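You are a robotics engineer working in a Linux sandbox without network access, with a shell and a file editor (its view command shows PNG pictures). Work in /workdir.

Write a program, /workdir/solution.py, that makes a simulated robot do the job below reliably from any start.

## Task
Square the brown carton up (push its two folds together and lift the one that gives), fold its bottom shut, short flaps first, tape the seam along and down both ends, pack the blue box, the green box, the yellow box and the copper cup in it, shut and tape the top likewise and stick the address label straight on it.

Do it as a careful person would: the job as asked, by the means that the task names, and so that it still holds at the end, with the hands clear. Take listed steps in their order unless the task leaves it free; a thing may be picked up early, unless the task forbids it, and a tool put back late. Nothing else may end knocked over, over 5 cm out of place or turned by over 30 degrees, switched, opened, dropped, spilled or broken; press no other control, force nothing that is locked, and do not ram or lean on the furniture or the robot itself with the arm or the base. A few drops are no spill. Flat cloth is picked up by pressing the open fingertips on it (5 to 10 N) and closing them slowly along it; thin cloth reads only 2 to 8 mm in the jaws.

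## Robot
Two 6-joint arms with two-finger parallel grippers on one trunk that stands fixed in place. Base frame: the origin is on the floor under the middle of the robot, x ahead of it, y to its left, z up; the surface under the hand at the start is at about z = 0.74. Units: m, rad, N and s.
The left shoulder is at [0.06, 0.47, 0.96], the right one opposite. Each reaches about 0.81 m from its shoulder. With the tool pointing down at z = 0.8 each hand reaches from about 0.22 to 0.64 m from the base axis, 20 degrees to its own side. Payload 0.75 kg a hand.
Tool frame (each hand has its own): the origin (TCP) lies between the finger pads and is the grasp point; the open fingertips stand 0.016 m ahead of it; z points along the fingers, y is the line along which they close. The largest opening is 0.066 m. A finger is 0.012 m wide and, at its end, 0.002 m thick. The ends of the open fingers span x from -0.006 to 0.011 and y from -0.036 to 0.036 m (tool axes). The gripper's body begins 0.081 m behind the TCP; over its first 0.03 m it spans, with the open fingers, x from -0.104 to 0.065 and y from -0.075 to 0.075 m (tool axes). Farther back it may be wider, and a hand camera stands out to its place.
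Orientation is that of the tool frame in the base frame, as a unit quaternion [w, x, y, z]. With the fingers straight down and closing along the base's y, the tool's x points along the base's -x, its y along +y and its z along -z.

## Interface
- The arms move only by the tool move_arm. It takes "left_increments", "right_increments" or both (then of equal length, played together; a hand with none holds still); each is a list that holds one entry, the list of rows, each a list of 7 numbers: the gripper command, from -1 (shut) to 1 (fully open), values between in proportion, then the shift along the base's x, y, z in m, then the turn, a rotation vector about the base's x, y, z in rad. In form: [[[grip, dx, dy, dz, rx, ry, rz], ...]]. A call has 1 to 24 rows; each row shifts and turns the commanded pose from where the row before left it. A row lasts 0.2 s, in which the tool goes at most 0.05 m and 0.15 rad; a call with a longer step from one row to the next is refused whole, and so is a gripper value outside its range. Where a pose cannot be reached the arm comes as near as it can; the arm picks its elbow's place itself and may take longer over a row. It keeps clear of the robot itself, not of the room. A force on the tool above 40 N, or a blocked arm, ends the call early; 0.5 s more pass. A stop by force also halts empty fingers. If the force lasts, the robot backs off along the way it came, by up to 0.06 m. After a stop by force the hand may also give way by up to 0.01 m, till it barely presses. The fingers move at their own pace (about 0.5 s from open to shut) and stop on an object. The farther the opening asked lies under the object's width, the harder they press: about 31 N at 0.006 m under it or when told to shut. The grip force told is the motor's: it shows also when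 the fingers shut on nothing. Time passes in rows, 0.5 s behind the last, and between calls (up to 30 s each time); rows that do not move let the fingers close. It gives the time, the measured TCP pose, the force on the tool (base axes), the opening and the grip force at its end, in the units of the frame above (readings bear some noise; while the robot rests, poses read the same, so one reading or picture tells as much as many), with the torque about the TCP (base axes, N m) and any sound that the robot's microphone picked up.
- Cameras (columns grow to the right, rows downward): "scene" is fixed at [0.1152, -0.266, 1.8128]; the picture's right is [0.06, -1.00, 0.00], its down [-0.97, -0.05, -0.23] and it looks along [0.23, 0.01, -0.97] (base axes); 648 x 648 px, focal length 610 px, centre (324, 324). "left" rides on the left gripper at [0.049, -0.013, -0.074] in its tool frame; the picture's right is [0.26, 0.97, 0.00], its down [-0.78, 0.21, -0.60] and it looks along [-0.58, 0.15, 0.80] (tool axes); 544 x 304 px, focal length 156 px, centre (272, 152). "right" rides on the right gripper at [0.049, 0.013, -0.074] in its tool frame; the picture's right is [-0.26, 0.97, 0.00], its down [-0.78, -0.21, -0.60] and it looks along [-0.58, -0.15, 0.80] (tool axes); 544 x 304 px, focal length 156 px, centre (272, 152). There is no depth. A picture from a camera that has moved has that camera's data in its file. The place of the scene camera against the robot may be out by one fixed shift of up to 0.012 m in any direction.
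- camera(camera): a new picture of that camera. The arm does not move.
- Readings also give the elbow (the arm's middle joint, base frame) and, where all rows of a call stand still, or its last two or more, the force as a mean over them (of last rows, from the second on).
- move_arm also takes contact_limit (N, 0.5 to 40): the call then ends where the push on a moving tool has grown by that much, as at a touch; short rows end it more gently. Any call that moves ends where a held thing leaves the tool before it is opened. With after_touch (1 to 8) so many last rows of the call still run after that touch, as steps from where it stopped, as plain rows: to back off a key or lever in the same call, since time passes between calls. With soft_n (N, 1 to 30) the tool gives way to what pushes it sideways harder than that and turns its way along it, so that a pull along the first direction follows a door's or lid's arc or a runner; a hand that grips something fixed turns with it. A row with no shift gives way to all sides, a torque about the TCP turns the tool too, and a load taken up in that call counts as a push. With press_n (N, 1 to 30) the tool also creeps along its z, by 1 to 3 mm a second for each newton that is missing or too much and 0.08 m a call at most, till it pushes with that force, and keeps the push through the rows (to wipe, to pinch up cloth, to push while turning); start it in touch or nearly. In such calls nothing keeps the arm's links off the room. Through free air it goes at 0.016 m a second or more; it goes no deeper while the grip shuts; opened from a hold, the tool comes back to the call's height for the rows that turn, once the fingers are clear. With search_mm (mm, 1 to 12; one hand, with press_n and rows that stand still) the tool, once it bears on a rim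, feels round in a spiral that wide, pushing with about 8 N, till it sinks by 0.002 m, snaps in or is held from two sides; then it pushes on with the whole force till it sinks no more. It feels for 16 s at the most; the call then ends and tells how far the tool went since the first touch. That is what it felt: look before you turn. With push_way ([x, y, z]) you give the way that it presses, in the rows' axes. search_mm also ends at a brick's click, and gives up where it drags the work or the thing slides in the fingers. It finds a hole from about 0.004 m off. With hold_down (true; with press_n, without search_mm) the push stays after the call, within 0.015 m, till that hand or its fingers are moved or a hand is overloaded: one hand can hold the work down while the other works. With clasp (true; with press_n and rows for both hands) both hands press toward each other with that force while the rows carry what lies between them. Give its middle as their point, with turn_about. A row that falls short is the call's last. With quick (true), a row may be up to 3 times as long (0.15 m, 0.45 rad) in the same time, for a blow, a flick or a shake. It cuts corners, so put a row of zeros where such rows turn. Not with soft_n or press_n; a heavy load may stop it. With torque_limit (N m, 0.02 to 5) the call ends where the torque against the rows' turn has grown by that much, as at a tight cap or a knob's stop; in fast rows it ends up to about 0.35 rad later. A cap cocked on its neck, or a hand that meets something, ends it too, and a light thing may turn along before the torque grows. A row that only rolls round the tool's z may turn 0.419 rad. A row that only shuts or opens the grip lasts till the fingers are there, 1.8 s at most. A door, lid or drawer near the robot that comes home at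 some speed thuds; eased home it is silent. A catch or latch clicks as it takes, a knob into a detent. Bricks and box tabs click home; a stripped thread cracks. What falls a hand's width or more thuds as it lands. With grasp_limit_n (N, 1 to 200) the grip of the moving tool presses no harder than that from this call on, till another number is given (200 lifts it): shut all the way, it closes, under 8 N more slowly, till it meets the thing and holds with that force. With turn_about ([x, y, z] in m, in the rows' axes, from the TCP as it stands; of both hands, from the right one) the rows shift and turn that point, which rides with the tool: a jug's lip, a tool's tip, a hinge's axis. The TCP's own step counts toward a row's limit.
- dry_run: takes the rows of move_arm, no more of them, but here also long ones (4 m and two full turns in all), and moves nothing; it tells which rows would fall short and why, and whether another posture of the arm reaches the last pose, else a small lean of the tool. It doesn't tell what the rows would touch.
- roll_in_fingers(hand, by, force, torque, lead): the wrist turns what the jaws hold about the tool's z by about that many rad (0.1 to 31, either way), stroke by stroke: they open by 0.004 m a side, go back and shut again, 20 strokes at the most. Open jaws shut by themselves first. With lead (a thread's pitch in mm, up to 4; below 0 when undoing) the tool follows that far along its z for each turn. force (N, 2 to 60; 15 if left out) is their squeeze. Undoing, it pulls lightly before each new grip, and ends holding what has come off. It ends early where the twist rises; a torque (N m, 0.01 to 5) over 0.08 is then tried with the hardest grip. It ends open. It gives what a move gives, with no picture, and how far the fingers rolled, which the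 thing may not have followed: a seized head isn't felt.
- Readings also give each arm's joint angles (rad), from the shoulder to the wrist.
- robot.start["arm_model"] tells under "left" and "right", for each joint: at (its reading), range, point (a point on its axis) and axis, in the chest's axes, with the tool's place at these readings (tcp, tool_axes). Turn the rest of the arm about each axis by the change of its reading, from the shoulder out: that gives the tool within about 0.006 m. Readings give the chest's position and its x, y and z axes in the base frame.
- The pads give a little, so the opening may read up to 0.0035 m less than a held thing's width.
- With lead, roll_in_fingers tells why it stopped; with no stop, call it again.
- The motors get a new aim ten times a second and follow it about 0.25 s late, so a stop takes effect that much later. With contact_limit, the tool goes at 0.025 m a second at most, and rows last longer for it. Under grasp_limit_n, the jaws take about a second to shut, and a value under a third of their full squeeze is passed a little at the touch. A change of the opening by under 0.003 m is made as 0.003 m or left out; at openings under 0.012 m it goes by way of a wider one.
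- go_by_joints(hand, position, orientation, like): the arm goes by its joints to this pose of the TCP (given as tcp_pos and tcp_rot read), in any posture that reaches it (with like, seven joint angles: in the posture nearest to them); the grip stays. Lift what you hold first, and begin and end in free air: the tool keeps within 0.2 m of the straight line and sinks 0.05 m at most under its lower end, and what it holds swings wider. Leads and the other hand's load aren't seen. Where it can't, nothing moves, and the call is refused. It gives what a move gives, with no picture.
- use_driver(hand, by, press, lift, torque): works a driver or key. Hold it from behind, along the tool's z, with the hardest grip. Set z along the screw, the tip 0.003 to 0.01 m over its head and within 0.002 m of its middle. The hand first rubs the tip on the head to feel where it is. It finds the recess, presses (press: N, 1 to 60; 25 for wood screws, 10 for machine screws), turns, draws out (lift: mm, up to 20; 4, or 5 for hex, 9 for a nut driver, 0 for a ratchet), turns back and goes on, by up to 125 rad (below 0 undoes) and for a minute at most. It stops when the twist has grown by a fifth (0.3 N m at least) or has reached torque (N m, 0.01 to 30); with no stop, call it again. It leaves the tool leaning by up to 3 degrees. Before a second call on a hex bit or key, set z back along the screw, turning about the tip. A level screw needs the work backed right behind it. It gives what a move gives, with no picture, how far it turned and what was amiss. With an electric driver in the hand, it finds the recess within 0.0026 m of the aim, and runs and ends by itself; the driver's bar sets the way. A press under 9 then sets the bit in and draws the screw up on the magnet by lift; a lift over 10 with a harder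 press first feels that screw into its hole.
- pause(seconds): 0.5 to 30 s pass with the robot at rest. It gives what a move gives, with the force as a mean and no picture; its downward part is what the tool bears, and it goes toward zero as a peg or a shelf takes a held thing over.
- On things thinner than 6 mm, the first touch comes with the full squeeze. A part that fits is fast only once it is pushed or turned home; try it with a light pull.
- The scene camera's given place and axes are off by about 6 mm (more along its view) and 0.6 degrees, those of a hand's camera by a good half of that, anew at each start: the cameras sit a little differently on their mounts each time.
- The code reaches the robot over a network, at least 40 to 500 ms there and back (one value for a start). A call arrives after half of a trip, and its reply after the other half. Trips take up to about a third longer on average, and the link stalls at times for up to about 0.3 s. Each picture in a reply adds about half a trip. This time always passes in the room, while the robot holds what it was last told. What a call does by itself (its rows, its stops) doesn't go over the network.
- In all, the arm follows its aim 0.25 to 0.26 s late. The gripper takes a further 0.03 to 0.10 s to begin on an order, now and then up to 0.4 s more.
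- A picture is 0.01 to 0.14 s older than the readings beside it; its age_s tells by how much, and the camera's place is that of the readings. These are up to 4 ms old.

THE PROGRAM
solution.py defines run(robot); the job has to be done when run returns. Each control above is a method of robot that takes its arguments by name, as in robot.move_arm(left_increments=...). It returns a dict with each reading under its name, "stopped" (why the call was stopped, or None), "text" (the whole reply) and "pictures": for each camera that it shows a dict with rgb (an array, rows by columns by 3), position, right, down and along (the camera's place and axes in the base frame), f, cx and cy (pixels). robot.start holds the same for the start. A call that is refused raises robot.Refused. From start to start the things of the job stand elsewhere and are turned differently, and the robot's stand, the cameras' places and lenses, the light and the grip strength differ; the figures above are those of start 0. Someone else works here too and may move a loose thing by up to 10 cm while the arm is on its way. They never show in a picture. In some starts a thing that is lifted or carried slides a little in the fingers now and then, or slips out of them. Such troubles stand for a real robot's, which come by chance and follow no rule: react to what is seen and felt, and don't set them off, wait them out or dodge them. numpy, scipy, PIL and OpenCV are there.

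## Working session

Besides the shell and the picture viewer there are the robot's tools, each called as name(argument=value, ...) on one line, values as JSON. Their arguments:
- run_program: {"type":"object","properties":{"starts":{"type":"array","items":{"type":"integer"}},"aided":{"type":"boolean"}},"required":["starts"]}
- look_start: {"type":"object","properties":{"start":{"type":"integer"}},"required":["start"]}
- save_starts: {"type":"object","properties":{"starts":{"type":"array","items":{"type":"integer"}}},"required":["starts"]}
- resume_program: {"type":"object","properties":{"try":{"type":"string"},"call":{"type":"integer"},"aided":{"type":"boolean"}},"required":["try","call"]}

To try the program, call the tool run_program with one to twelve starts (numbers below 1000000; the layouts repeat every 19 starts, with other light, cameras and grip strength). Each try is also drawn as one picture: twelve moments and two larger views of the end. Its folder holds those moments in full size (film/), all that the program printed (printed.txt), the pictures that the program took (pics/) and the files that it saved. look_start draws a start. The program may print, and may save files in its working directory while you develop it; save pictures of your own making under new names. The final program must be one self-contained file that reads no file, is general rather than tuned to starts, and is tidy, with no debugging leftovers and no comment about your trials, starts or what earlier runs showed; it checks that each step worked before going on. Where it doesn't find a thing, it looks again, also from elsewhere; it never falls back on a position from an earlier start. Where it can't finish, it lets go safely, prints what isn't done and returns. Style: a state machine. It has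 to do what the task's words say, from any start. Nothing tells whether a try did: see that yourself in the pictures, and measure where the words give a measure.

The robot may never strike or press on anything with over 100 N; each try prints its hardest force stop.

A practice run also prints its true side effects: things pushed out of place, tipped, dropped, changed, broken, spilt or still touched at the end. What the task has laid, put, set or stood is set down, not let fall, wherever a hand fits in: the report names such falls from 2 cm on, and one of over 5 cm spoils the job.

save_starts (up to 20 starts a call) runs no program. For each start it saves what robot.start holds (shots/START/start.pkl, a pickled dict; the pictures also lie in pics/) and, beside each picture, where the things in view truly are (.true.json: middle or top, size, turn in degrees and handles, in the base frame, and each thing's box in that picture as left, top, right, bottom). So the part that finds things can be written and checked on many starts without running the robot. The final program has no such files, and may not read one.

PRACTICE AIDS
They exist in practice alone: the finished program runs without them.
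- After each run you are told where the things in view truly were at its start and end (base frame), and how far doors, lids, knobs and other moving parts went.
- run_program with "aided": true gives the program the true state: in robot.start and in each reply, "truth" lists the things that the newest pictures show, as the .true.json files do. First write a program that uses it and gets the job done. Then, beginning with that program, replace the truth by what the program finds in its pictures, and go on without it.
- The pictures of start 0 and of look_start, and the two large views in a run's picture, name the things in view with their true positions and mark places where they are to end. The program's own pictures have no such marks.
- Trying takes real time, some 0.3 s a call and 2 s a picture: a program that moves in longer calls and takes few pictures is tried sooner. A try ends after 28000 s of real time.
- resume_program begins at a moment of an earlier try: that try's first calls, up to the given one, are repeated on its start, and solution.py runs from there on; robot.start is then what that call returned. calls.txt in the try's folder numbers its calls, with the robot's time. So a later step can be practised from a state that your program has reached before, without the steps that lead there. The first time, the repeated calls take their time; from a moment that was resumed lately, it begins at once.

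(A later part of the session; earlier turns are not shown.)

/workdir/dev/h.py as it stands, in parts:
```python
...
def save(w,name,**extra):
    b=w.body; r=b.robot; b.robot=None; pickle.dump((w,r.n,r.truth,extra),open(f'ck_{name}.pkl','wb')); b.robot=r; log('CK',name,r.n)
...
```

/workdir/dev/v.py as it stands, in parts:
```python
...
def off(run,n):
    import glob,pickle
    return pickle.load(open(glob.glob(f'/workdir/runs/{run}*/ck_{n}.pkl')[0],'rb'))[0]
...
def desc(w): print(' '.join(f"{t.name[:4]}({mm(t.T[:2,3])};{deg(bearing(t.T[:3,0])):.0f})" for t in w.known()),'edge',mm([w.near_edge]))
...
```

```bash
cd /workdir; cat src/45_seeing.py src/40_things.py
```

```text
# ---------------------------------------------------------------- seeing

CELL = 0.004
GRID_X, GRID_Y = np.arange(0.1, 0.85, CELL), np.arange(-0.85, 0.55, CELL)
GRID = np.stack(np.meshgrid(GRID_X, GRID_Y, [TABLE], indexing="ij"), -1)[:, :, 0]
Edges = namedtuple("Edges", "index local pixels normals expected")


def rim(piece, eye):
    """The edges that make a part's outline as seen from the eye, in its unit shape."""
    hull = piece.hull
    front = hull.equations @ np.linalg.solve(piece.M, np.append(eye, 1)) > 0
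    faces, opposite = np.nonzero(front[:, None] & ~front[hull.neighbors])
    return hull.points[hull.simplices[faces[:, None], (opposite[:, None] + (1, 2)) % 3]]


def entry(piece, eye, points):
    """At what share of the way from the eye to each point a part begins; infinite where the ray misses it."""
    planes = piece.hull.equations @ np.linalg.inv(piece.M)
    rate = (points - eye) @ planes[:, :3].T + 1e-12
    share = -(planes @ np.append(eye, 1)) / rate
    first, last = np.where(rate < 0, share, 0).max(1), np.where(rate > 0, share, np.inf).min(1)
    return np.where(first < last, first, np.inf)


def sample(image, pixels):
    pixels = pixels.astype(np.float32).clip(-9, 9999)
    return cv2.remap(image, pixels[..., 0], pixels[..., 1], cv2.INTER_LINEAR)


class Camera:
    """Where a camera sits, in the base frame or on an arm's tool, and what white looks like to it."""

    def __init__(self, arm=None):
        self.arm, self.name = arm, arm.side if arm else "scene"
        self.mount = self.given = self.white = None


class View:
    """A picture, with the readings that place it and the boxes of the robot that may hide things in it."""

    def __init__(self, camera, picture, screens):
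        self.camera, self.screens = camera, [part(T, half) for T, half in screens]
        self.focus, self.centre = picture["f"], vec(picture["cx"], picture["cy"]) - 0.5
        self.readings, self.error = camera.arm and (camera.arm.read_joints, camera.arm.read_pose), pose()
        rgb = picture["rgb"].astype(np.float32)
        if camera.mount is None:
            given = pose(picture["position"], axes(picture["along"], x=picture["right"]))
            camera.mount = camera.given = np.linalg.inv(camera.arm.read_pose) @ given if camera.arm else given
            seen = self.on_table(rgb)[(GRID_X > 0.25) & (GRID_X < 0.55)].reshape(-1, 3)
            light = seen.min(1)
            camera.white = np.median(seen[light >= np.quantile(light[light > 0], 0.85)], 0)
        self.rgb = cv2.GaussianBlur(rgb / camera.white, (0, 0), 0.6)
        self.hsv = cv2.cvtColor(self.rgb, cv2.COLOR_RGB2HSV)
        self.hsv[..., 0] = (self.hsv[..., 0] + 60) % 360 - 60

    @property
    def T(self):
        return self.camera.arm.true_pose(*self.readings) @ self.error @ self.camera.mount if self.readings else self.camera.mount

    def project(self, points):
        seen = apply(np.linalg.inv(self.T), points)
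        return self.centre + self.focus * seen[..., :2] / seen[..., 2:].clip(1e-4)

    def mask(self, tint):
        tint = SHADED_YELLOW if tint is YELLOW and self.readings else tint
        return ((self.hsv >= tint.low) & (self.hsv <= tint.high)).all(-1).astype(np.float32)

    def on_table(self, image):
        """The picture laid onto the table's grid."""
        return sample(image, self.project(GRID))

    def cover(self, piece, origin, shape):
        """The cells of a grid on the table that a part hides."""
        eye, points = self.T[:3, 3], apply(piece.M, piece.hull.points)
        shadow = eye + (points - eye) * ((eye[2] - TABLE) / (eye[2] - points[:, 2:]).clip(0.01))
        outline = cv2.convexHull(np.int32(16 * (shadow - origin)[:, 1::-1] / CELL))
        return cv2.fillConvexPoly(np.zeros(shape, np.uint8), outline, 1, shift=4) > 0

    def outline(self, parts, others):
        """Points on the outline of the parts that ought to show: their part, their place on it and the way out."""
        T, eye, found = self.T, self.T[:3, 3], []
        for i, piece in enumerate(parts):
            for a, b in rim(piece, eye):
                rays = unit(apply(piece.M, [a, b]) - eye)
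                normal = unit(np.cross(*rays))
                normal *= np.sign(normal @ (eye - apply(piece.M, piece.hull.points.mean(0))))
                count = math.ceil(np.linalg.norm(rays[1] - rays[0]) * self.focus / 4 - 0.25)
                found += [(i, *local, *normal) for local in a + (b - a) * (np.arange(count)[:, None] + 0.5) / max(count, 1)]
        found = np.array(found)
        index, local, normals = found[:, 0].astype(int), found[:, 1:4], found[:, 4:]
        points = on_parts(parts, index, local)
        beside = points + normals * 2.5 * np.linalg.norm(points - eye, axis=1, keepdims=True) / self.focus
        pixels = self.project(points)
        shows = ((pixels > 3) & (pixels < np.array(self.rgb.shape[1::-1]) - 4)).all(1)
        for piece in parts + others + self.screens:
            alike = np.array([mine.tint == piece.tint for mine in parts])[index]
            shows &= entry(piece, eye, beside) > np.where(alike, 1e9, 0.99)
        return index[shows], local[shows], pixels[shows], unit(normals[shows] @ T[:3, :2])

    def edges(self, parts, others, reach):
        """Where the outline of the parts is in fact, if within reach (px) of where it is expected."""
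        index, local, pixels, normals = self.outline(parts, others)
        found, open_ = np.zeros(len(index), bool), np.ones(len(index), bool)
        offsets = np.arange(-reach - 3, reach + 3.1, 0.5)
        for tint in {parts[i].tint for i in index}:
            mine = np.array([piece.tint == tint for piece in parts])[index]
            lines = pixels[mine, None] + normals[mine, None] * offsets[:, None]
            level, inside = sample(self.rgb, lines) @ tint.mix, sample(self.mask(tint), lines) > 0.4
            shaded = sample(self.mask(DARK) if self.readings and tint not in (DARK, WHITE) else 0 * self.rgb[..., 0], lines) > 0.5
            drop = level[:, 4:-8] - level[:, 8:-4]
            fits = (inside[:, 1:-11] | inside[:, 3:-9]) & ~inside[:, 12:] & ~shaded[:, 12:] & (drop > 0.04)
            rows, best = np.arange(len(drop)), np.where(fits, drop, 0).argmax(1).clip(1, drop.shape[1] - 2)
            before, peak, after = (drop[rows, best + step] for step in (-1, 0, 1))
            shift = offsets[6 + best] + 0.25 * ((after - before) / (2 * peak - before - after).clip(1e-6)).clip(-2, 2)
            pixels[mine] += normals[mine] * shift[:, None]
            found[mine], open_[mine] = fits[rows, best], ~shaded[:, len(offsets) // 2 + 6]
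        return Edges(index[found], local[found], pixels[found], normals[found], np.count_nonzero(open_ | found))

    def misses(self, parts, edges):
        return ((self.project(on_parts(parts, edges.index, edges.local)) - edges.pixels) * edges.normals).sum(1)

    def agreement(self, thing, others):
        """The share of the thing's outline that is seen where it should be, and how many points of it ought to show."""
        parts = thing.parts()
        edges = self.edges(parts, others, 3)
        return np.count_nonzero(np.abs(self.misses(parts, edges)) < 2) / max(edges.expected, 1), edges.expected

    def search(self, thing, poses, area, others):
        """Slide the thing, from each of the poses, over the area's cells; put it where its colours match best."""
        size, best, seen = 161, (0.0, poses[0]), {}
        taken = np.any([self.cover(piece, GRID[0, 0], area.shape) for piece in others] + [np.zeros_like(area)], 0)
        for thing.T in poses:
            parts = thing.parts()
            origin = thing.T[:3, 3] - CELL * (size // 2)
            covers = [self.cover(piece, origin, (size, size)) for piece in parts]
            score = 0
            for tint in {piece.tint for piece in parts}:
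                if tint not in seen:
                    seen[tint] = self.on_table(self.mask(tint)) * ~taken
                inside = np.zeros((size, size), bool)
                for piece, cover in zip(parts, covers):
                    inside[cover] = piece.tint == tint
                around = cv2.dilate(np.uint8(inside), np.ones((9, 9))) > inside
                kernel = np.float32(inside / max(inside.sum(), 1) - around / max(around.sum(), 1))
                score = score + cv2.filter2D(seen[tint], -1, kernel, borderType=cv2.BORDER_CONSTANT)
            cell = np.unravel_index(np.argmax(score * area), area.shape)
            if score[cell] > best[0]:
                best = (score[cell], moved(thing.T, flat(GRID[cell] - thing.T[:3, 3])))
        thing.T = best[1]
        return best[0]


def on_parts(parts, index, local):
    M = np.array([piece.M for piece in parts])[index]
    return np.einsum("nij,nj->ni", M[:, :3, :3], local) + M[:, :3, 3]


# Something that a fit may change: put(values) sets it, now holds its present values, spread tells how large they likely are.
Knob = namedtuple("Knob", "put now spread")


def number_knob(owner, name, spread, expected):
    return Knob(lambda values: setattr(owner, name, expected + values.reshape(np.shape(expected))),
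                np.atleast_1d(getattr(owner, name) - expected), np.atleast_1d(spread))


def flap_knob(flaps, key, spread):
    present = flaps[key]
    return Knob(lambda values: flaps.update({key: present + values[0]}), np.zeros(1), vec(spread))


def pose_knob(owner, name, frame, spread, expected=None):
    """Shifts along and turns about the axes of the frame, away from the expected pose (or the present one)."""
    present = np.linalg.inv(frame) @ getattr(owner, name)
    start = present if expected is None else np.linalg.inv(frame) @ expected
    now = present @ np.linalg.inv(start)
    return Knob(lambda values: setattr(owner, name, frame @ pose(values[:3], turn(values[3:])) @ start),
                np.r_[now[:3, 3], turn_of(now[:3, :3])], np.array(spread))


def table_knob(thing):
    return pose_knob(thing, "T", pose(thing.T[:3, 3]), (0.04, 0.04, 0, 0, 0, 0.2))


def adjust(views, things, knobs, others=(), reaches=(10, 5, 3)):
    """Turn the knobs till the things' outlines lie on the edges seen in the views."""
    spread = np.concatenate([knob.spread for knob in knobs])
    splits = np.cumsum([len(knob.spread) for knob in knobs])[:-1]
    free = np.diag(spread)[spread > 0]
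    x = np.concatenate([knob.now for knob in knobs])[spread > 0] / spread[spread > 0]

    def misses(values, sightings):
        for knob, mine in zip(knobs, np.split(values @ free, splits)):
            knob.put(mine)
        parts = {thing: thing.parts() for thing in things}
        return np.concatenate([view.misses(parts[thing], edges) for view, thing, edges in sightings])

    for reach in reaches:
        sightings = [(view, thing, view.edges(thing.parts(), [piece for other in (*things, *others) if other is not thing
                                                              for piece in other.parts()], reach))
                     for view in views for thing in things]
        now = misses(x, sightings)
        slope = np.column_stack([(misses(x + step, sightings) - now) / 1e-3 for step in 1e-3 * np.eye(len(x))])
        change = np.zeros(len(x))
        for width in reach * vec(1, 0.7, 0.5, 0.35, 0.25, 0.25, 0.25):
            weighted = slope.T / (1 + ((now + slope @ change) / width) ** 2) / (reach / 2) ** 2
            change = -np.linalg.solve(weighted @ slope + np.eye(len(x)), weighted @ now + x)
        x += change
        misses(x, sightings)
# ---------------------------------------------------------------- things

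# A colour: its bounds in hue, saturation and brightness (the table has 1), and the mix of red, green and blue
# that drops at the edge of something that has it.
Tint = namedtuple("Tint", "low high mix")
BROWN = Tint((18, 0.22, 0.12), (42, 1, 2), (1, 0, -1))
ORANGE = Tint((20, 0.55, 0.15), (42, 1, 2), (1, 0, -1))
COPPER = Tint((2, 0.2, 0.2), (27, 1, 2), (1.5, -1, -0.5))
RED = Tint((-20, 0.45, 0.2), (12, 1, 2), (1, -1, 0))
YELLOW = Tint((41, 0.35, 0.25), (62, 1, 2), (0.5, 0.5, -1))
SHADED_YELLOW = YELLOW._replace(low=(34, 0.38, 0.25))
GREEN = Tint((85, 0.18, 0.15), (165, 1, 2), (-1, 2, -1))
BLUE = Tint((190, 0.3, 0.15), (235, 1, 2), (-1, 0, 1))
WHITE = Tint((-60, 0, 0.68), (300, 0.16, 2), (0.3, 0.3, 0.3))
DARK = Tint((-60, 0, 0), (300, 0.33, 0.5), (-0.3, -0.3, -0.3))

# What a thing looks like is given in parts: a unit shape, the matrix that sizes and places it, and a colour.
Part = namedtuple("Part", "hull M tint")
CUBE = ConvexHull(list(itertools.product((1, -1), repeat=3)))
DRUM, BOWL = (ConvexHull([heading(angle) * (1 if z > 0 else foot) + Z * z for angle in rad(np.arange(0, 360, 15)) for z in (1, -1)])
              for foot in (1, 0.82))


def part(T, half, tint=None, hull=CUBE):
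    return Part(hull, T * np.append(half, 1), tint)


def corners(boxes):
    return np.concatenate([apply(T, CUBE.points * half) for T, half in boxes])


ROBOT_PLATE = (pose((-0.12, 0, 0.797)), (0.297, 0.6, 0.036))
ROBOT_POST = (pose((-0.29, 0, 1.2)), (0.09, 0.08, 0.5))
ARM_FEET = [(pose((0.06, y, 0.85)), (0.103, 0.08, 0.05)) for y in (0.47, -0.47)]


class Thing:
    """Something that stands on the table, as a box with x along its length. T is None till it has been seen."""

    yaws, least_match = range(0, 180, 10), 0.12

    def __init__(self, name, size, tint=None, round_=False):
        self.name, self.half, self.tint, self.round = name, np.array(size) / 2, tint, round_
        self.T, self.missed = None, False

    def at(self, x, y, yaw, floor=TABLE):
        return planar(x, y, yaw, floor + self.half[2])

    def guesses(self, x, y):
        """The poses that a search for it tries at a place."""
        return [self.at(x, y, yaw) for yaw in rad(self.yaws)]

    def boxes(self):
        return [(self.T, self.half)]

    def parts(self):
        return [part(self.T, self.half, self.tint, BOWL if self.round else CUBE)]

    @property
    def top(self):
        """The middle of its upper side, in its own frame."""
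        return Z * self.half[2]


def make_items():
    return [Thing("blue box", (0.105, 0.042, 0.032), BLUE), Thing("green box", (0.07, 0.052, 0.028), GREEN),
            Thing("yellow box", (0.06, 0.036, 0.024), YELLOW), Thing("copper cup", (0.052, 0.052, 0.042), COPPER, round_=True)]


LABEL_HALF = vec(0.057, 0.038, 0.0002)


class Feeder(Thing):
    """The label feeder; the label lies on top and stands out over its edge along x."""

    yaws, least_match = range(100, 260, 8), 0.5

    def __init__(self):
        super().__init__("label feeder", (0.118, 0.12, 0.075), DARK)

    @property
    def label(self):
        return self.T @ pose((0.026, 0, self.half[2]))

    def boxes(self):
        return [(self.T, self.half), (self.label, LABEL_HALF)]

    def parts(self):
        return [part(self.T @ pose((-0.004, 0, 0)), (0.054, 0.0595, self.half[2]), DARK), part(self.label, LABEL_HALF, WHITE)]


HANDLE, ROLL, ROLLER = vec(-0.0885, -0.0163, 0), vec(0.037, 0.0085, 0), vec(0.1415, -0.0505, 0)
HANDLE_HALF, ROLL_HALF, ROLLER_HALF = vec(0.0645, 0.01, 0.0145), vec(0.054, 0.054, 0.024), vec(0.012, 0.012, 0.026)


class Gun(Thing):
    """The tape gun; x points from its handle to its nose and z along the roll's axis."""

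    yaws, least_match = range(-90, 90, 5), 0.6

    def __init__(self):
        super().__init__("tape gun", (0.307, 0.125, 0.058))
        self.home = self.hold = None

    def boxes(self):
        return placed(self.T, [(pose(HANDLE), HANDLE_HALF), (pose(ROLL), ROLL_HALF + Z * 0.005),
                               (pose((0.12, -0.035, 0)), vec(0.034, 0.028, 0.029))])

    def parts(self):
        return [part(self.T @ pose(HANDLE), HANDLE_HALF, RED), part(self.T @ pose(ROLL), ROLL_HALF, ORANGE, DRUM)]


class Leaflet(Thing):
    """The leaning leaflet, known by its two lowest pictures; its frame is in the middle of its foot."""

    yaws, least_match = range(-12, 13, 3), 0.25
    SHEET = pose(R=turn(Y * rad(24)))

    def __init__(self):
        super().__init__("leaflet", (0, 0.42, 0))

    def boxes(self):
        return [(self.T @ self.SHEET @ pose((0.05, 0, 0.15)), vec(0.055, 0.215, 0.155))]

    def parts(self):
        return [part(self.T @ self.SHEET @ pose((0, y, 0.051)), (0.001, 0.047, 0.035), BROWN) for y in (0.102, -0.1)]


FINGER_END = ConvexHull([(x, y, z) for z, xs, ys in ((0.016, (-0.0026, 0.0075), (0.0006, 0.0024)),
                                                     (-0.012, (-0.0078, 0.0135), (0.0006, 0.0135))) for x in xs for y in ys])


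class Fingers:
    """The ends of a hand's fingers as they stand now."""

    def __init__(self, arm):
        self.ends = [part(arm.pose @ pose(Y * side * arm.width / 2), (1, side, 1), DARK, FINGER_END) for side in (1, -1)]

    def parts(self):
        return self.ends


CARD, FLAP = 0.0034, 0.075
INNER_LENGTH, INNER_WIDTH = 0.22, 0.15
HALF_LENGTH, HALF_WIDTH, HALF_HEIGHT = INNER_LENGTH / 2 + CARD, INNER_WIDTH / 2 + CARD, 0.05
SHORT_HINGE, LONG_HINGE = vec(0.112, 0, 0.0475), vec(0, 0.0765, 0.0515)
BOTTOM, TOP = 1, -1
FLAPS = list(itertools.product((BOTTOM, TOP), (1, -1)))
FLAT, SQUARE = rad(2), rad(90)
# How the carton rests: its roll about the seam, and the height of its middle over the table.
WAYS = BOTTOM_UP, ON_FRONT, UPRIGHT, ON_BACK = (0, 0.1265), (90, HALF_WIDTH), (180, 0.052), (-90, HALF_WIDTH)


def resting(x, y, yaw, way):
    roll, height = way
    return planar(x, y, yaw, TABLE + height) @ pose(R=turn(X * rad(roll)))


class Carton:
    """Its frame has x along the seam, y from the front wall to the back wall and z towards the bottom.
    The front wall keeps its place in that frame when the angle at the corners changes."""

    name, least_match, last_move = "carton", 0.4, ()

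    def __init__(self, T=None, angle=SQUARE):
        self.T, self.angle, self.rigid = T, angle, False
        self.short = dict.fromkeys(FLAPS, 0.0)
        self.long = dict.fromkeys(FLAPS, 0.0)

    def guesses(self, x, y):
        if self.angle < rad(60):
            return [resting(x, y, yaw, ON_FRONT) for yaw in rad(range(-160, -20, 4))]
        return [resting(x, y, bearing(self.T[:3, 0]) + spin, self.way) for spin in rad(range(-80, 91, 10))]

    @property
    def least_bend(self):
        """Of the two upper long flaps."""
        return min(self.long[self.upper_end, side] for side in (1, -1))

    @property
    def shut(self):
        return self.least_bend > rad(75)

    @property
    def way(self):
        roll = math.atan2(self.T[2, 1], self.T[2, 2])
        return min(WAYS, key=lambda way: abs(wrap(rad(way[0]) - roll)))

    @property
    def upper_end(self):
        """The end that is up or, if the carton lies, the one that is to come up."""
        return TOP if self.way == UPRIGHT or self.way != BOTTOM_UP and self.rigid else BOTTOM

    @property
    def seam_frame(self):
        """Frame in the middle of the upper opening, with x along the seam, away from the left arm."""
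        x, y, z = apply(self.T, (heading(self.angle) - Y) * INNER_WIDTH / 2 + Z * LONG_HINGE * self.upper_end)
        return planar(x, y, wrap(bearing(self.T[:3, 0]) + rad(40), math.pi) - rad(40), z)

    @property
    def top(self):
        if self.shut:
            return Z * self.upper_end * (LONG_HINGE[2] + CARD / 2)
        return apply(self.wall(True, 1), (-0.07 * math.cos(self.angle), CARD / 2, 0))

    def set_flaps(self, flaps, angle):
        for side in (1, -1):
            flaps[self.upper_end, side] = angle

    def wall(self, long, side):
        """Frame in the middle of a wall, with x along it and y out of the carton."""
        across = heading(self.angle)
        middle = (across - Y) * INNER_WIDTH / 2 + side * (across * INNER_WIDTH if long else X * INNER_LENGTH) / 2
        out = side * (Y if long else np.cross(across, Z))
        return pose(middle + out * CARD / 2, axes(Z, y=out))

    def flap(self, long, end, side):
        """Frame in the middle of a flap's hinge, with x along it and z towards its free edge."""
        angle, hinge = (self.long[end, side], LONG_HINGE) if long else (self.short[end, side], SHORT_HINGE)
        return self.wall(long, side) @ pose(Z * hinge[2] * end, turn(X * (angle if end == BOTTOM else math.pi - angle)))

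    def shape(self):
        """Walls and flaps as boxes in the carton's frame."""
        boxes = []
        for long, side in itertools.product((True, False), (1, -1)):
            half = (INNER_LENGTH if long else INNER_WIDTH) / 2
            boxes.append((self.wall(long, side), vec(half, CARD / 2, HALF_HEIGHT)))
            boxes += [(self.flap(long, end, side) @ pose(Z * FLAP / 2), vec(half - 0.002, CARD / 2, FLAP / 2)) for end in (BOTTOM, TOP)]
        return boxes

    def boxes(self):
        return placed(self.T, self.shape())

    def parts(self):
        return [part(T, half, BROWN) for T, half in self.boxes()]

    def with_flaps(self, long, near, far):
        """A copy whose upper long or short flaps stand at these angles."""
        other = self.as_if()
        (other.long if long else other.short).update({(self.upper_end, -1): near, (self.upper_end, 1): far})
        return other

    def as_if(self, T=None, angle=None):
        other = copy.deepcopy(self)
        other.T, other.angle = self.T if T is None else T, angle or self.angle
        return other
```

```bash
cd /workdir; cat dev/v.py; ls runs | tail -15; ls runs/168_start120 | head -50; cat runs/168_start120/log.txt | cut -c1-200 | head -30
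```

```text
from job import *
import pickle,time,sys
from PIL import Image
sys.path.insert(0,'/workdir/tools'); from mont import mont
np.set_printoptions(precision=2,suppress=True,linewidth=200)
def mm(v): return ','.join(f'{x*1000:.1f}' for x in np.ravel(v))
def draw(view,things,scale=2,reach=3,others=()):
    im=cv2.resize((view.rgb*200).clip(0,255).astype(np.uint8),None,fx=scale,fy=scale,interpolation=cv2.INTER_CUBIC)
    for t in things:
        oth=[p for o in (*things,*others) if o is not t for p in o.parts()]
        for u in view.outline(t.parts(),oth)[2]: cv2.circle(im,tuple(np.int32((u+.5)*scale)),1,(255,0,255),-1)
        for u in view.edges(t.parts(),oth,reach).pixels: cv2.circle(im,tuple(np.int32((u+.5)*scale)),1,(0,255,0),-1)
    return im
def views_of(D):
    arms={s:Arm(s) for s in SIDES}; cams={'scene':Camera(),**{s:Camera(arms[s]) for s in SIDES}}; V=[]
    for d in D:
        for s,a in arms.items(): a.read_joints=d['q'][s]; a.read_pose=d['T'][s]; a.opening=d['w'][s]
        V.append(View(cams[d['cam']],d['P'],[ROBOT_PLATE]+[b for s,a in arms.items() if s!=d['cam'] for b in a.boxes()]))
    return arms,cams,V
def terr(t,Tt):
    n={'carton':'brown carton','tape gun':'red tape gun'}.get(t.name,t.name)
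    if n not in Tt: return '-'
    off=90 if 'feeder' in n else 0
    return f"{t.name[:4]}({mm(t.T[:2,3]-Tt[n]['centre'][:2])};{deg(wrap(bearing(t.T[:3,0])-rad(Tt[n]['yaw']+off),math.pi)):.1f})"
def true_things(Tt):
    c=Tt['brown carton']; P={n:vec(*t['centre']) for n,t in Tt.items() if 'centre' in t}
    y0=rad(c['yaw']); C=Carton(angle=FLAT); C.T=resting(*c["centre"][:2],y0,ON_FRONT)
    nm={'brown carton':C.wall(True,-1),'brown carton back wall':C.wall(True,1),'brown carton left wall':C.wall(False,-1),'brown carton right wall':C.wall(False,1)}
    for w,l,s in(('front',1,-1),('back',1,1),('left',0,-1),('right',0,1)):
        for e,en in((BOTTOM,'bottom'),(TOP,'top')): nm[f'brown carton {w} {en} flap']=C.flap(bool(l),e,s)@pose(Z*FLAP/2)
    A=np.array([(C.T@T)[:3,3] for n,T in nm.items() if n in P]); B=np.array([P[n] for n in nm if n in P])
    a,b=A-A.mean(0),B-B.mean(0); th=math.atan2(np.cross(a,b)[:,2].sum(),(a*b)[:,:2].sum())
    C.T=moved(swung(C.T,A.mean(0),Z*th),flat(B.mean(0)-A.mean(0))); C.res=apply(np.linalg.inv(C.T),B)-np.array([T[:3,3] for n,T in nm.items() if n in P])
    items=make_items()
    for i in items: i.T=i.at(*Tt[i.name]['centre'][:2],rad(Tt[i.name]['yaw']))
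    F=Feeder(); t=Tt['label feeder']; F.T=F.at(*t['centre'][:2],rad(t['yaw']-90))
    G=Gun(); t=Tt['red tape gun']; G.T=G.at(*t['centre'][:2],rad(t['yaw']))
    return C,items,F,G
def mm(v): return ','.join(f'{x*1000:.0f}' for x in np.ravel(v))
def why(arm,path,solids,opening=None,load=NO_LOAD,fl=False):
    q,sp=arm.inverse(np.array(path),fl); q=np.unwrap(q,axis=0); g=arm.clearance(q,solids,opening,load)
    print(' spare',mm(sp),'\n gap',mm(g)); [print(f' q{i+1}',','.join(f'{v:.0f}' for v in deg(q[:,i]))) for i in(3,4,5)]
def off(run,n):
    import glob,pickle
    return pickle.load(open(glob.glob(f'/workdir/runs/{run}*/ck_{n}.pkl')[0],'rb'))[0]
def vj(s,k): return pickle.load(open(f'/tmp/vj_{s}_{k}.pkl','rb'))
def desc(w): print(' '.join(f"{t.name[:4]}({mm(t.T[:2,3])};{deg(bearing(t.T[:3,0])):.0f})" for t in w.known()),'edge',mm([w.near_edge]))
def cd(c): return f"({mm(c.T[:2,3])};{deg(bearing(c.T[:3,0])):.0f};way{c.way[0]};a{deg(c.angle):.0f})"
def sb(run,n):
    import glob,pickle
    return pickle.load(open(glob.glob(f'/workdir/runs/{run}*/ck_sb{n}.pkl')[0],'rb'))
def ctruth(truth): return [(k[13:],mm(t['centre']),t.get('yaw'),t.get('tilt')) for k,t in truth.items() if k=='brown carton' or 'wall' in k]
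def ff(v): return ','.join(f'{x:.0f}' for x in v)
165_start111
166_start102
167_start102
168_start115
168_start116
168_start117
168_start118
168_start119
168_start120
168_start121
168_start122
168_start124
168_start126
168_start128
168_start129
calls.txt
ck_0.pkl
ck_100.pkl
ck_104.pkl
ck_106.pkl
ck_88.pkl
ck_92.pkl
ck_96.pkl
ck_sb101.pkl
ck_sb105.pkl
ck_sb89.pkl
ck_sb93.pkl
ck_sb97.pkl
film
film.png
log.txt
p_end.pkl
p_end.png
p_sb101.pkl
p_sb101.png
p_sb105.pkl
p_sb105.png
p_sb89.pkl
p_sb89.png
p_sb93.pkl
p_sb93.png
p_sb97.pkl
p_sb97.png
p_sv101.png
p_sv105.png
p_sv89.png
p_sv93.png
p_sv97.png
pics
printed.txt
solution.py
0 survey
88 square
    89 seen C(405,-74) y-85 r90 a2/2 s0,0,0,0 l0,0,0,0 [] err cart(1,2;0)
  SETBACK 89 there is no room to square the carton ['square']
92 square
    93 seen C(405,-74) y-85 r90 a2/[] s0,0,0,0 l0,0,0,0 [] err cart(1,2;0)
  SETBACK 93 there is no room to square the carton ['square']
96 square
    97 seen C(405,-74) y-85 r90 a2/[] s0,0,0,0 l0,0,0,0 [] err cart(1,2;0)
  SETBACK 97 there is no room to square the carton ['square']
100 square
    101 seen C(405,-74) y-85 r90 a2/[] s0,0,0,0 l0,0,0,0 [] err cart(1,2;0)
  SETBACK 101 there is no room to square the carton ['square']
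104 square
    105 seen C(405,-74) y-85 r90 a2/[] s0,0,0,0 l0,0,0,0 [] err cart(1,2;0)
  SETBACK 105 there is no room to square the carton ['square']
106 END square cart(1,2;0) labe(-2,4;1) tape(54,9;68) blue(0,3;1) gree(-0,2;0) yell(-1,3;1) copp(208,-603;-89) leaf(2,5;1)
107  address(400,306,815)y-93t0 blue(508,162,756)y-2t0 copper(222,193,761)y-90t0 green(279,96,754)y-139t0 yellow(394,172,752)y152t0
real 1139 s
```

```bash
cd /workdir; ls runs/168_start120/pics | head -40; cat > /tmp/a.py <<'E'
from v import *
import glob,json
j=off('168_start120',88); b=j.bench
desc(b)
p=sorted(glob.glob('/workdir/runs/168_start120/pics/*_scene.png'))
print(p[:4])
im=Image.open(p[1]); im.crop((0,200,648,648)).resize((1134,784)).save('/tmp/x.png')
E
tools/py /tmp/a.py
```

```text
000_left.json
000_left.png
000_right.json
000_right.png
000_scene.json
000_scene.png
008_scene.json
008_scene.png
014_right.json
014_right.png
018_right.json
018_right.png
023_right.json
023_right.png
028_right.json
028_right.png
032_right.json
032_right.png
037_right.json
037_right.png
044_right.json
044_right.png
052_right.json
052_right.png
056_right.json
056_right.png
059_right.json
059_right.png
068_left.json
068_left.png
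072_left.json
072_left.png
076_left.json
076_left.png
079_left.json
079_left.png
083_left.json
083_left.png
088_left.json
088_left.png
cart(405,-75;-85) labe(424,309;178) tape(429,-414;69) blue(508,165;-1) gree(279,98;41) yell(393,175;153) copp(430,-410;1) leaf(632,-90;9) edge 192
['/workdir/runs/168_start120/pics/000_scene.png', '/workdir/runs/168_start120/pics/008_scene.png', '/workdir/runs/168_start120/pics/109_scene.png', '/workdir/runs/168_start120/pics/110_scene.png']
```

View /tmp/x.png

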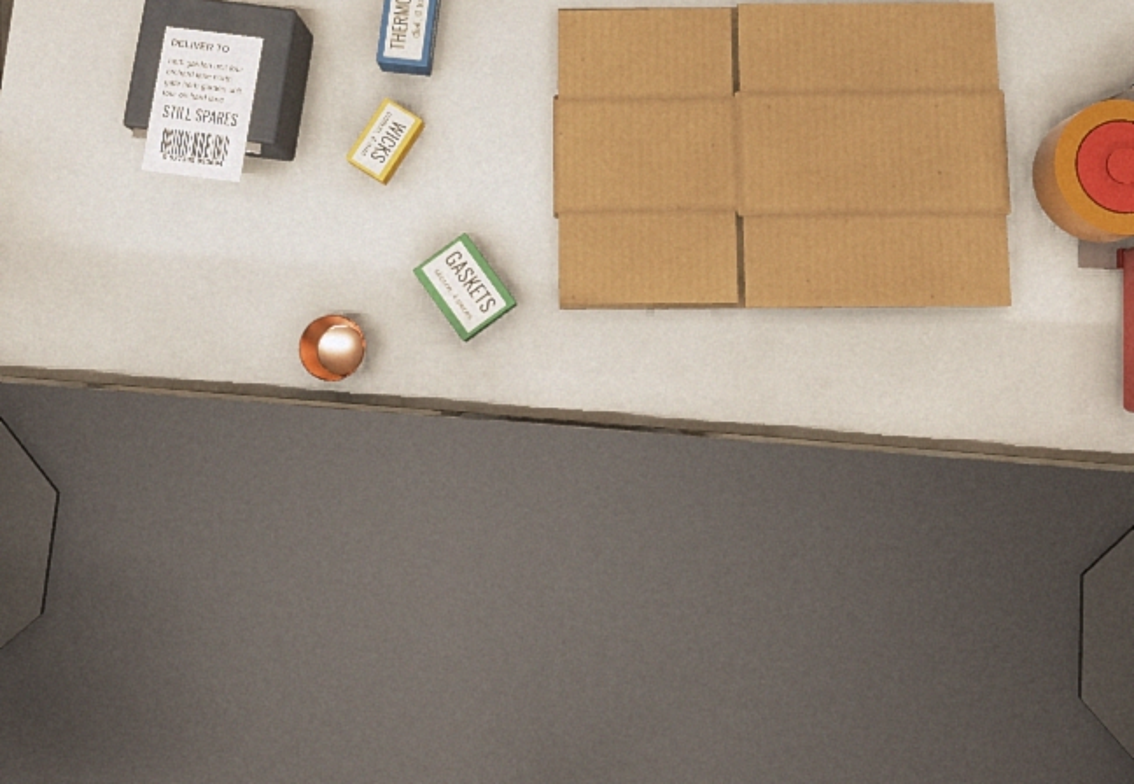

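```bash
cd /workdir; cat src/60_turning.py src/70_packing.py
```

```text
# ---------------------------------------------------------------- moving and turning the carton

CLASP_FORCE = 8
PINCH_OPENING = 0.05


def tilt_of(T):
    return math.acos(np.clip(T[2, 2], -1, 1))


def carton_path(carton, goal, held, hop, late=0.0):
    """Poses of the carton, led by its point held, to the goal. If it is to rest on another face there, the edge
    between the two faces is drawn to its last place while that point rises over it; then it rolls over this edge.
    The share late of the drawing is left for the roll."""
    start = carton.T
    down, new_down = -start[2, :3], -goal[2, :3]
    rolls = abs(down @ new_down) < 0.5
    edge, axis, peak = held, X, 0.0
    if rolls:
        points = corners(carton.shape())
        edge, axis = sum(d * (points @ d).max() for d in (down, new_down)), goal[:3, :3] @ np.cross(new_down, down)
        peak = math.atan2((edge - held) @ new_down, (edge - held) @ down)
    first, last, yaw = apply(start, edge), apply(goal, edge), wrap(bearing(start[:3, 0]) - bearing(goal[:3, 0]))

    def rolled(angle):
        return swung(goal, last, axis * (angle - math.pi / 2)) if rolls else goal

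    path = [start]
    for part in np.linspace(0, 1, 2 + int(max(peak / 0.18, abs(yaw) / 0.25, np.linalg.norm(last - first) / 0.04))):
        to_go = 1 - part ** (2 if rolls else 1)
        path.append(moved(swung(rolled(peak * part), last, Z * yaw * to_go), flat(first - last) * (late + (1 - late) * to_go) + Z * hop))
    if rolls:
        path += [moved(rolled(peak + (math.pi / 2 - peak) * part), flat(first - last) * late * (1 - part) + Z * (hop + (0.003 - hop) * part))
                 for part in (0.25, 0.5, 0.75, 1)]
    return np.array(path + [goal])


def clear_path(carton, path, solids):
    """Least distance between the carton, all along the path, and the solids."""
    return solids.gap([box for T in path[1:] for box in placed(T, carton.shape())])


def flap_grips(arm, carton, flap):
    """Tool poses in the carton's frame that pinch the edge of the long flap with this frame, and their costs."""
    own, grips, costs = Solids(carton.shape()), [], []
    for slant, place, flip in itertools.product(rad(np.arange(-60, 61, 15)), (-0.07, -0.035, 0, 0.035, 0.07), (1, -1)):
        grips.append(flap @ pose((place, 0, FLAP - 0.01), axes(-Z * math.cos(slant) + X * math.sin(slant), y=flip * Y)))
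        costs.append(0.15 * abs(slant) + 3 * abs(place))
    free = arm.hand_gap(np.array(grips), own, PINCH_OPENING) > 0.008
    return np.array(grips)[free], np.array(costs)[free]


def plan_pinch(arm, carton, goal, solids, sides=(1, -1)):
    """How one hand takes a long flap and leads the carton to the goal, and the carton's path; None if it cannot.
    To be stood up, it is taken by its upper flap, which bends outwards under the load."""
    lying, end, plans = carton.way in (ON_FRONT, ON_BACK), carton.upper_end, []
    for side in [int(np.sign(carton.T[2, 1]))] if lying else sides:
        path = carton_path(carton, goal, LONG_HINGE * vec(0, side, end), 0.01 if lying else 0.002)
        if clear_path(carton, path, solids) > 0.004:
            flap = carton.flap(True, end, side) @ pose(R=turn(X * end * rad(-12) * lying))
            grips, costs = flap_grips(arm, carton, flap)
            away = pose(flap[:3, 2] * 0.04)
            choice = arm.choose(np.concatenate([[path[0] @ away], path, [goal @ away]])[None] @ grips[:, None], costs, solids, PINCH_OPENING)
            plans += [(choice, path)] if choice else []
    return max(plans, key=lambda plan: plan[0].score, default=None)


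def pinch_and_lead(bench, arm, choice, goal):
    body = bench.body
    body.reach(arm, choice, PINCH_OPENING, bench.solids())
    bench.confirm(bench.carton)
    body.go({arm: choice.poses[1]}, pace=0.012, fix=2, within=0.0015)
    body.grip(arm, 0)
    if arm.width < 0.0008:
        raise Setback("the flap is not between the fingers")
    bench.carton.last_move = (bench.carton.T, goal)
    for T in choice.poses[2:-1]:
        body.go({arm: T}, pace=0.015, fix=1, within=0.002)
    bench.carton.T = goal
    body.grip(arm, PINCH_OPENING)
    body.go({arm: choice.poses[-1]}, fix=1, within=0.005)


def true_up(bench):
    """Shear the standing tube back to square by one of its long walls; the other stays put on the table."""
    carton, solids = bench.carton, bench.solids(bench.carton)
    skew = X * INNER_WIDTH * math.cos(carton.angle)
    for arm, side in itertools.product(bench.body.arms[::-1], (-1, 1)):
        plan = plan_pinch(arm, carton, carton.T @ pose(-side * skew), solids, [side])
        if plan:
            pinch_and_lead(bench, arm, plan[0], carton.T @ pose(skew * (side < 0)))
            carton.angle = SQUARE
            return
    raise Setback("the carton stands askew")


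def clasp_grips(arm, carton, held):
    """Tool poses in the carton's frame that press on an end wall in line with the point held, and their costs.
    The edge of one pad does the pressing, since only the pads grip; the other finger reaches past the wall's rim."""
    own, wall = Solids(carton.shape()), carton.wall(False, np.sign(carton.T[1, 0] * arm.shoulder[1]))
    out, spot = wall[:3, 1], apply(wall, Y * CARD / 2) + held
    grips, costs = [], []
    for round_, skew, slant, finger in itertools.product(rad(np.arange(0, 360, 15)), rad([22, 32, 42]), rad([-20, 0, 20]), (1, -1)):
        rim = turn(out * round_) @ Z
        R = axes(-out * math.cos(skew) - rim * math.sin(skew), y=finger * (out * math.sin(skew) - rim * math.cos(skew))) @ turn(Y * slant)
        pad = FINGERTIP + vec(-0.006 * np.sign(round(R[:, 0] @ out, 3)), finger * FULL_OPENING / 2, 0)
        grips.append(pose(spot - R @ pad, R))
        past = [apply(swung(grips[-1], spot, out * lag), pad * vec(1, -1, 1)) for lag in rad([-15, 15])]
        costs.append(0.3 * abs(slant) + 0.3 * abs(skew - rad(32)) if own.distance(np.array(past)).min() > 0.016 else np.inf)
    free = (arm.hand_gap(np.array(grips), own, FULL_OPENING) > 0.008) & np.isfinite(costs)
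    return np.array(grips)[free], np.array(costs)[free], out


def plan_clasp(arm, grips, path, solids):
    """How one hand keeps to one of its clasp grips all along the carton's path."""
    grips, costs, out = grips
    apart = pose(out * 0.045)
    return arm.choose(np.concatenate([[path[0] @ apart], path, [path[-1] @ apart]])[None] @ grips[:, None], costs, solids, FULL_OPENING)


def clasp_and_lead(bench, plan, path):
    body, carton = bench.body, bench.carton

    def outwards(arm, T):
        return T[:3, 0] * np.sign(T[1, 0] * arm.shoulder[1])

    for arm, choice in plan.items():
        body.reach(arm, choice, FULL_OPENING, bench.solids())
    bench.confirm(carton)
    for gap, pace in ((0.015, 0.015), (0.003, 0.005)):
        body.go({arm: moved(choice.poses[1], gap * outwards(arm, path[0])) for arm, choice in plan.items()}, pace=pace, fix=2, within=0.002)
    carton.last_move, T = (path[0], path[-1]), path[0]
    try:
        body.play({arm: np.tile(arm.aim, (8, 1, 1)) for arm in plan}, press_n=CLASP_FORCE, clasp=True)
        body.clasp({arm: choice.poses[2] for arm, choice in plan.items()}, CLASP_FORCE, 0.0025)
        for i, T in enumerate(path[2:], 3):
            for half in (0, 1):
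                body.clasp({arm: between(*choice.poses[i - 1:i + 1], 2)[half] for arm, choice in plan.items()}, CLASP_FORCE, 0.005)
            if rad(20) < tilt_of(T) < rad(60) and tilt_of(bench.seen_near(T)) < tilt_of(T) - rad(17):
                raise Setback("the carton has slipped between the hands")
        carton.T = path[-1]
    finally:
        body.rebase(*plan)
        body.shift({arm: outwards(arm, T) * 0.045 for arm in plan}, pace=0.005)
    body.go({arm: choice.poses[-1] for arm, choice in plan.items()}, pace=0.01, fix=2, within=0.004)


def swept(carton, path, plan):
    """The boxes that the carton and the arms take up on their way."""
    return ([box for T in path for box in placed(T, carton.shape())]
            + [box for arm, choice in plan.items() for q in choice.joints for box in arm.boxes(q)])


def lay_on_side(bench):
    """Roll the carton, between both hands, from its legs onto a long wall, with its open end towards the robot."""
    body, carton, solids = bench.body, bench.carton, bench.solids(bench.carton, *bench.items)
    now, goals, best = bearing(carton.T[:3, 0]), [], (0, None)
    for x, y, yaw in itertools.product(np.arange(0.33, 0.5, 0.02), np.arange(-0.26, -0.11, 0.03), rad([-45, -55, -65, -75, -88])):
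        both = [resting(x, y, now + wrap(yaw - now, math.pi), way) for way in (ON_FRONT, ON_BACK)]
        goals.append(max(both, key=lambda T: T[0, 2]))
    goals.sort(key=lambda T: np.linalg.norm(T[:2, 3] - carton.T[:2, 3]) + 0.1 * abs(wrap(bearing(T[:3, 0]) - now)))
    held = goals[0][2, :3] * 0.045 + carton.T[2, :3] * 0.022
    grips = {arm: clasp_grips(arm, carton, held) for arm in body.arms}
    for late, goal in itertools.product((0, 0.3, 0.55), goals):
        if best[0] > (0.3 if late else 0.6):
            break
        path, lying = carton_path(carton, goal, held, 0.008, late), carton.as_if(goal)
        room = clear_path(carton, path, solids)
        fallen_back = min(apply(T, -Z * BOTTOM_UP[1])[0] for T in path if tilt_of(T) < rad(36))
        if room < 0.004 or fallen_back < bench.near_edge + 0.03 or corners(lying.boxes())[:, 0].min() < bench.near_edge - 0.03:
            continue
        plan = {body.left: plan_clasp(body.left, grips[body.left], path, solids)}
        if least_score(plan.values()) > best[0]:
            plan[body.right] = plan_clasp(body.right, grips[body.right], path, solids)
        score = min(least_score(plan.values()), room / 0.02)
        if score > best[0] and any(plan_pinch(body.right, lying, T, solids) for T in standing_near(lying, UPRIGHT)):
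            best = (score, (path, plan))
    if best[1] is None:
        raise Setback("there is no room to turn the carton over")
    path, plan = best[1]
    if not clear_one(bench, swept(carton, path, plan)):
        clasp_and_lead(bench, plan, path)


def standing_near(carton, way):
    """Poses near by in which the lying carton could be stood up."""
    x, y = carton.T[:2, 3]
    return [resting(x + dx, y + dy, bearing(carton.T[:3, 0]) + spin, way)
            for dx, dy, spin in itertools.product((-0.03, 0, -0.06, 0.03, 0.06), (0, -0.04, 0.04), rad([0, 20, -20])) if x + dx > 0.33]


def best_places(bench, way, yaws, worth):
    """Poses in which the carton could rest that way with its seam at the yaws (degrees), and their worth.
    The best come first: those that are near and amid other good ones."""
    carton, solids = bench.carton, bench.solids(bench.carton, *bench.items)
    now = bearing(carton.T[:3, 0])
    spans = np.arange(max(0.32, bench.near_edge + 0.08), 0.5, 0.02), np.arange(-0.3, -0.05, 0.02), rad(yaws)
    poses = [resting(x, y, now + wrap(yaw - now, math.pi), way) for x, y, yaw in itertools.product(*spans)]
    scores = np.array([max(worth(carton.as_if(T), solids), 0) if solids.gap(placed(T, carton.shape())) > 0.012 else 0 for T in poses])
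    around = uniform_filter(scores.reshape([len(span) for span in spans]), 3, mode=("constant", "constant", "nearest")).ravel()
    rank = np.minimum(scores, around) - np.array([np.linalg.norm(T[:2, 3] - carton.T[:2, 3]) for T in poses]) / 2
    return [(scores[i], poses[i]) for i in np.argsort(-rank) if scores[i] > 0]


def bring(bench, way, yaws, worth):
    """True if the carton rests that way where worth(carton, solids) is good enough; if not, take a step towards that."""
    body, carton, solids = bench.body, bench.carton, bench.solids(bench.carton, *bench.items)
    present = worth(carton, solids) if carton.way == way else -np.inf
    if present > 0.45:
        return True
    if {carton.way, way} == {BOTTOM_UP, UPRIGHT}:
        lay_on_side(bench)
        return False
    anywhere = [(0, T) for T in standing_near(carton, way) if carton.way != way]
    for score, goal in best_places(bench, way, yaws, worth) + anywhere:
        if present > max(score - 0.2, 0):
            return True
        if carton.shut:
            if slide(bench, body.right, carton, goal):
                return False
            continue
        for arm in (body.right, body.left):
            plan = plan_pinch(arm, carton, goal, solids)
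            if plan and plan[0].score > 0.3:
                choice, path = plan
                if not clear_one(bench, swept(carton, path, {arm: choice})):
                    pinch_and_lead(bench, arm, choice, goal)
                return False
    raise Setback("the carton cannot be brought to a place to work at")
# ---------------------------------------------------------------- packing

FLOOR = TABLE + 0.0068
# The hand fits into the carton only leaning, and with its fingertips no lower than this over the floor.
PACKING_TILT, PACKING_HEIGHT, PACKING_ACROSS = rad(23), 0.037, 0.038
# Beside the carton there has to be room in which the right arm can take an item.
PACKING_LEFTMOST = -0.165
# The long wall that the hand leans towards, and the places along the carton at which an item goes down and stays.
# On its way between them the green box sweeps the blue one to the end, where the hand cannot reach.
SLOTS = {"blue box": (1, 0.029, 0.029), "green box": (1, -0.029, 0.031), "yellow box": (1, -0.027, -0.027), "copper cup": (-1, -0.023, -0.023)}


def packing_grips(item):
    """Tool poses in the item's frame. A box is held by one end, so that the other can reach down to the floor."""
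    point, pitch = vec(0, 0, item.half[2] - 0.009), 0.0
    if not item.round:
        point = vec(item.half[0] * 0.62, 0, item.half[2] - 0.012)
        along, up = point[[0, 2]] + item.half[[0, 2]]
        pitch = math.asin(PACKING_HEIGHT / math.hypot(along, up)) - math.atan2(up, along)
    return np.array([planar(0, 0, azimuth, 0) @ tips_at(point, leaning(X, PACKING_TILT - pitch)) for azimuth in azimuths(item)])


def packing_frame(carton):
    """Frame on the carton's floor with x along the seam and y away from the right arm."""
    return planar(*carton.seam_frame[:2, 3], wrap(bearing(carton.T[:3, 0]) + rad(30), math.pi) - rad(30), FLOOR)


def plan_packing(arm, item, carton, solids):
    """How the item, held in a packing grip, is lowered into the carton, makes room there and comes to its place."""
    frame, (side, enter, rest) = packing_frame(carton), SLOTS[item.name]

    def tool(along, height):
        point = vec(along, side * (PACKING_ACROSS - 0.25 * max(height - 0.06, 0)), PACKING_HEIGHT + height)
        return frame @ tips_at(point, leaning(Y * side, PACKING_TILT))

    path = [tool(enter / 3, 0.165), tool(enter / 3, 0.045), tool(enter, 0.038), tool(enter, 0.009),
            tool(rest, 0.007), tool(rest, 0), tool(rest / 2, 0.045), tool(0, 0.165)]
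    return arm.choose([path], 0, solids, ways=(False,))


def packing_grip(arm, item, T, solids):
    """The grip in which the arm can take the item at the pose T to pack it, or None."""
    grips = packing_grips(item)
    choice = arm.choose(descents(T @ grips), 0, solids, open_for(item), ways=(False,))
    return grips[choice.index] if choice and choice.score > 0.5 else None


def is_packed(bench, view, item):
    """Whether the item is seen in the carton, or was put there and is not seen elsewhere."""
    frame = packing_frame(bench.carton)
    if not bench.locate(item, view):
        floor = view.project(apply(frame, np.stack(np.mgrid[-0.1:0.1:CELL, -0.065:0.065:CELL, 0.02:0.021], -1)[:, :, 0]))
        hue = sample(view.hsv[..., 0], floor)
        if (sample(view.mask(item.tint), floor) * (np.abs(hue - np.median(hue)) > 7)).sum() > 15:
            return True
    return (np.abs(apply(np.linalg.inv(frame), item.T[:3, 3])[:2]) < (HALF_LENGTH, HALF_WIDTH)).all()


def pack(bench, item):
    """Take one step towards having the item in the carton."""
    body, arm, carton, solids = bench.body, bench.body.right, bench.carton, bench.solids(item)
    grip = packing_grip(arm, item, item.T, solids)
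    if grip is None:
        handy = (T for T in free_places(bench, item, vec(0.34, -0.03, 0))
                 if all(packing_grip(arm, item, moved(T, Y * shift), solids) is not None for shift in (0.012, -0.005)))
        if not transfer(bench, item, handy):
            make_room(bench, item, [(planar(0.34, -0.03, 0), vec(0.08, 0.06, 0.05))])
        return
    choice = plan_packing(arm, item, carton, bench.solids(carton, item))
    take(bench, arm, item, grip, False)
    body.travel(arm, choice.joints[0], solids, gently=True)
    body.go({arm: choice.poses[0]}, fix=2, within=0.002)
    for T in choice.poses[1:5]:
        body.go({arm: T}, pace=0.008, fix=2, within=0.0015)
    set_down(body, arm, item, choice.poses[5])
    item.T = choice.poses[5] @ np.linalg.inv(grip)
    for T in choice.poses[6:]:
        body.go({arm: T}, pace=0.012, fix=1, within=0.002)
```

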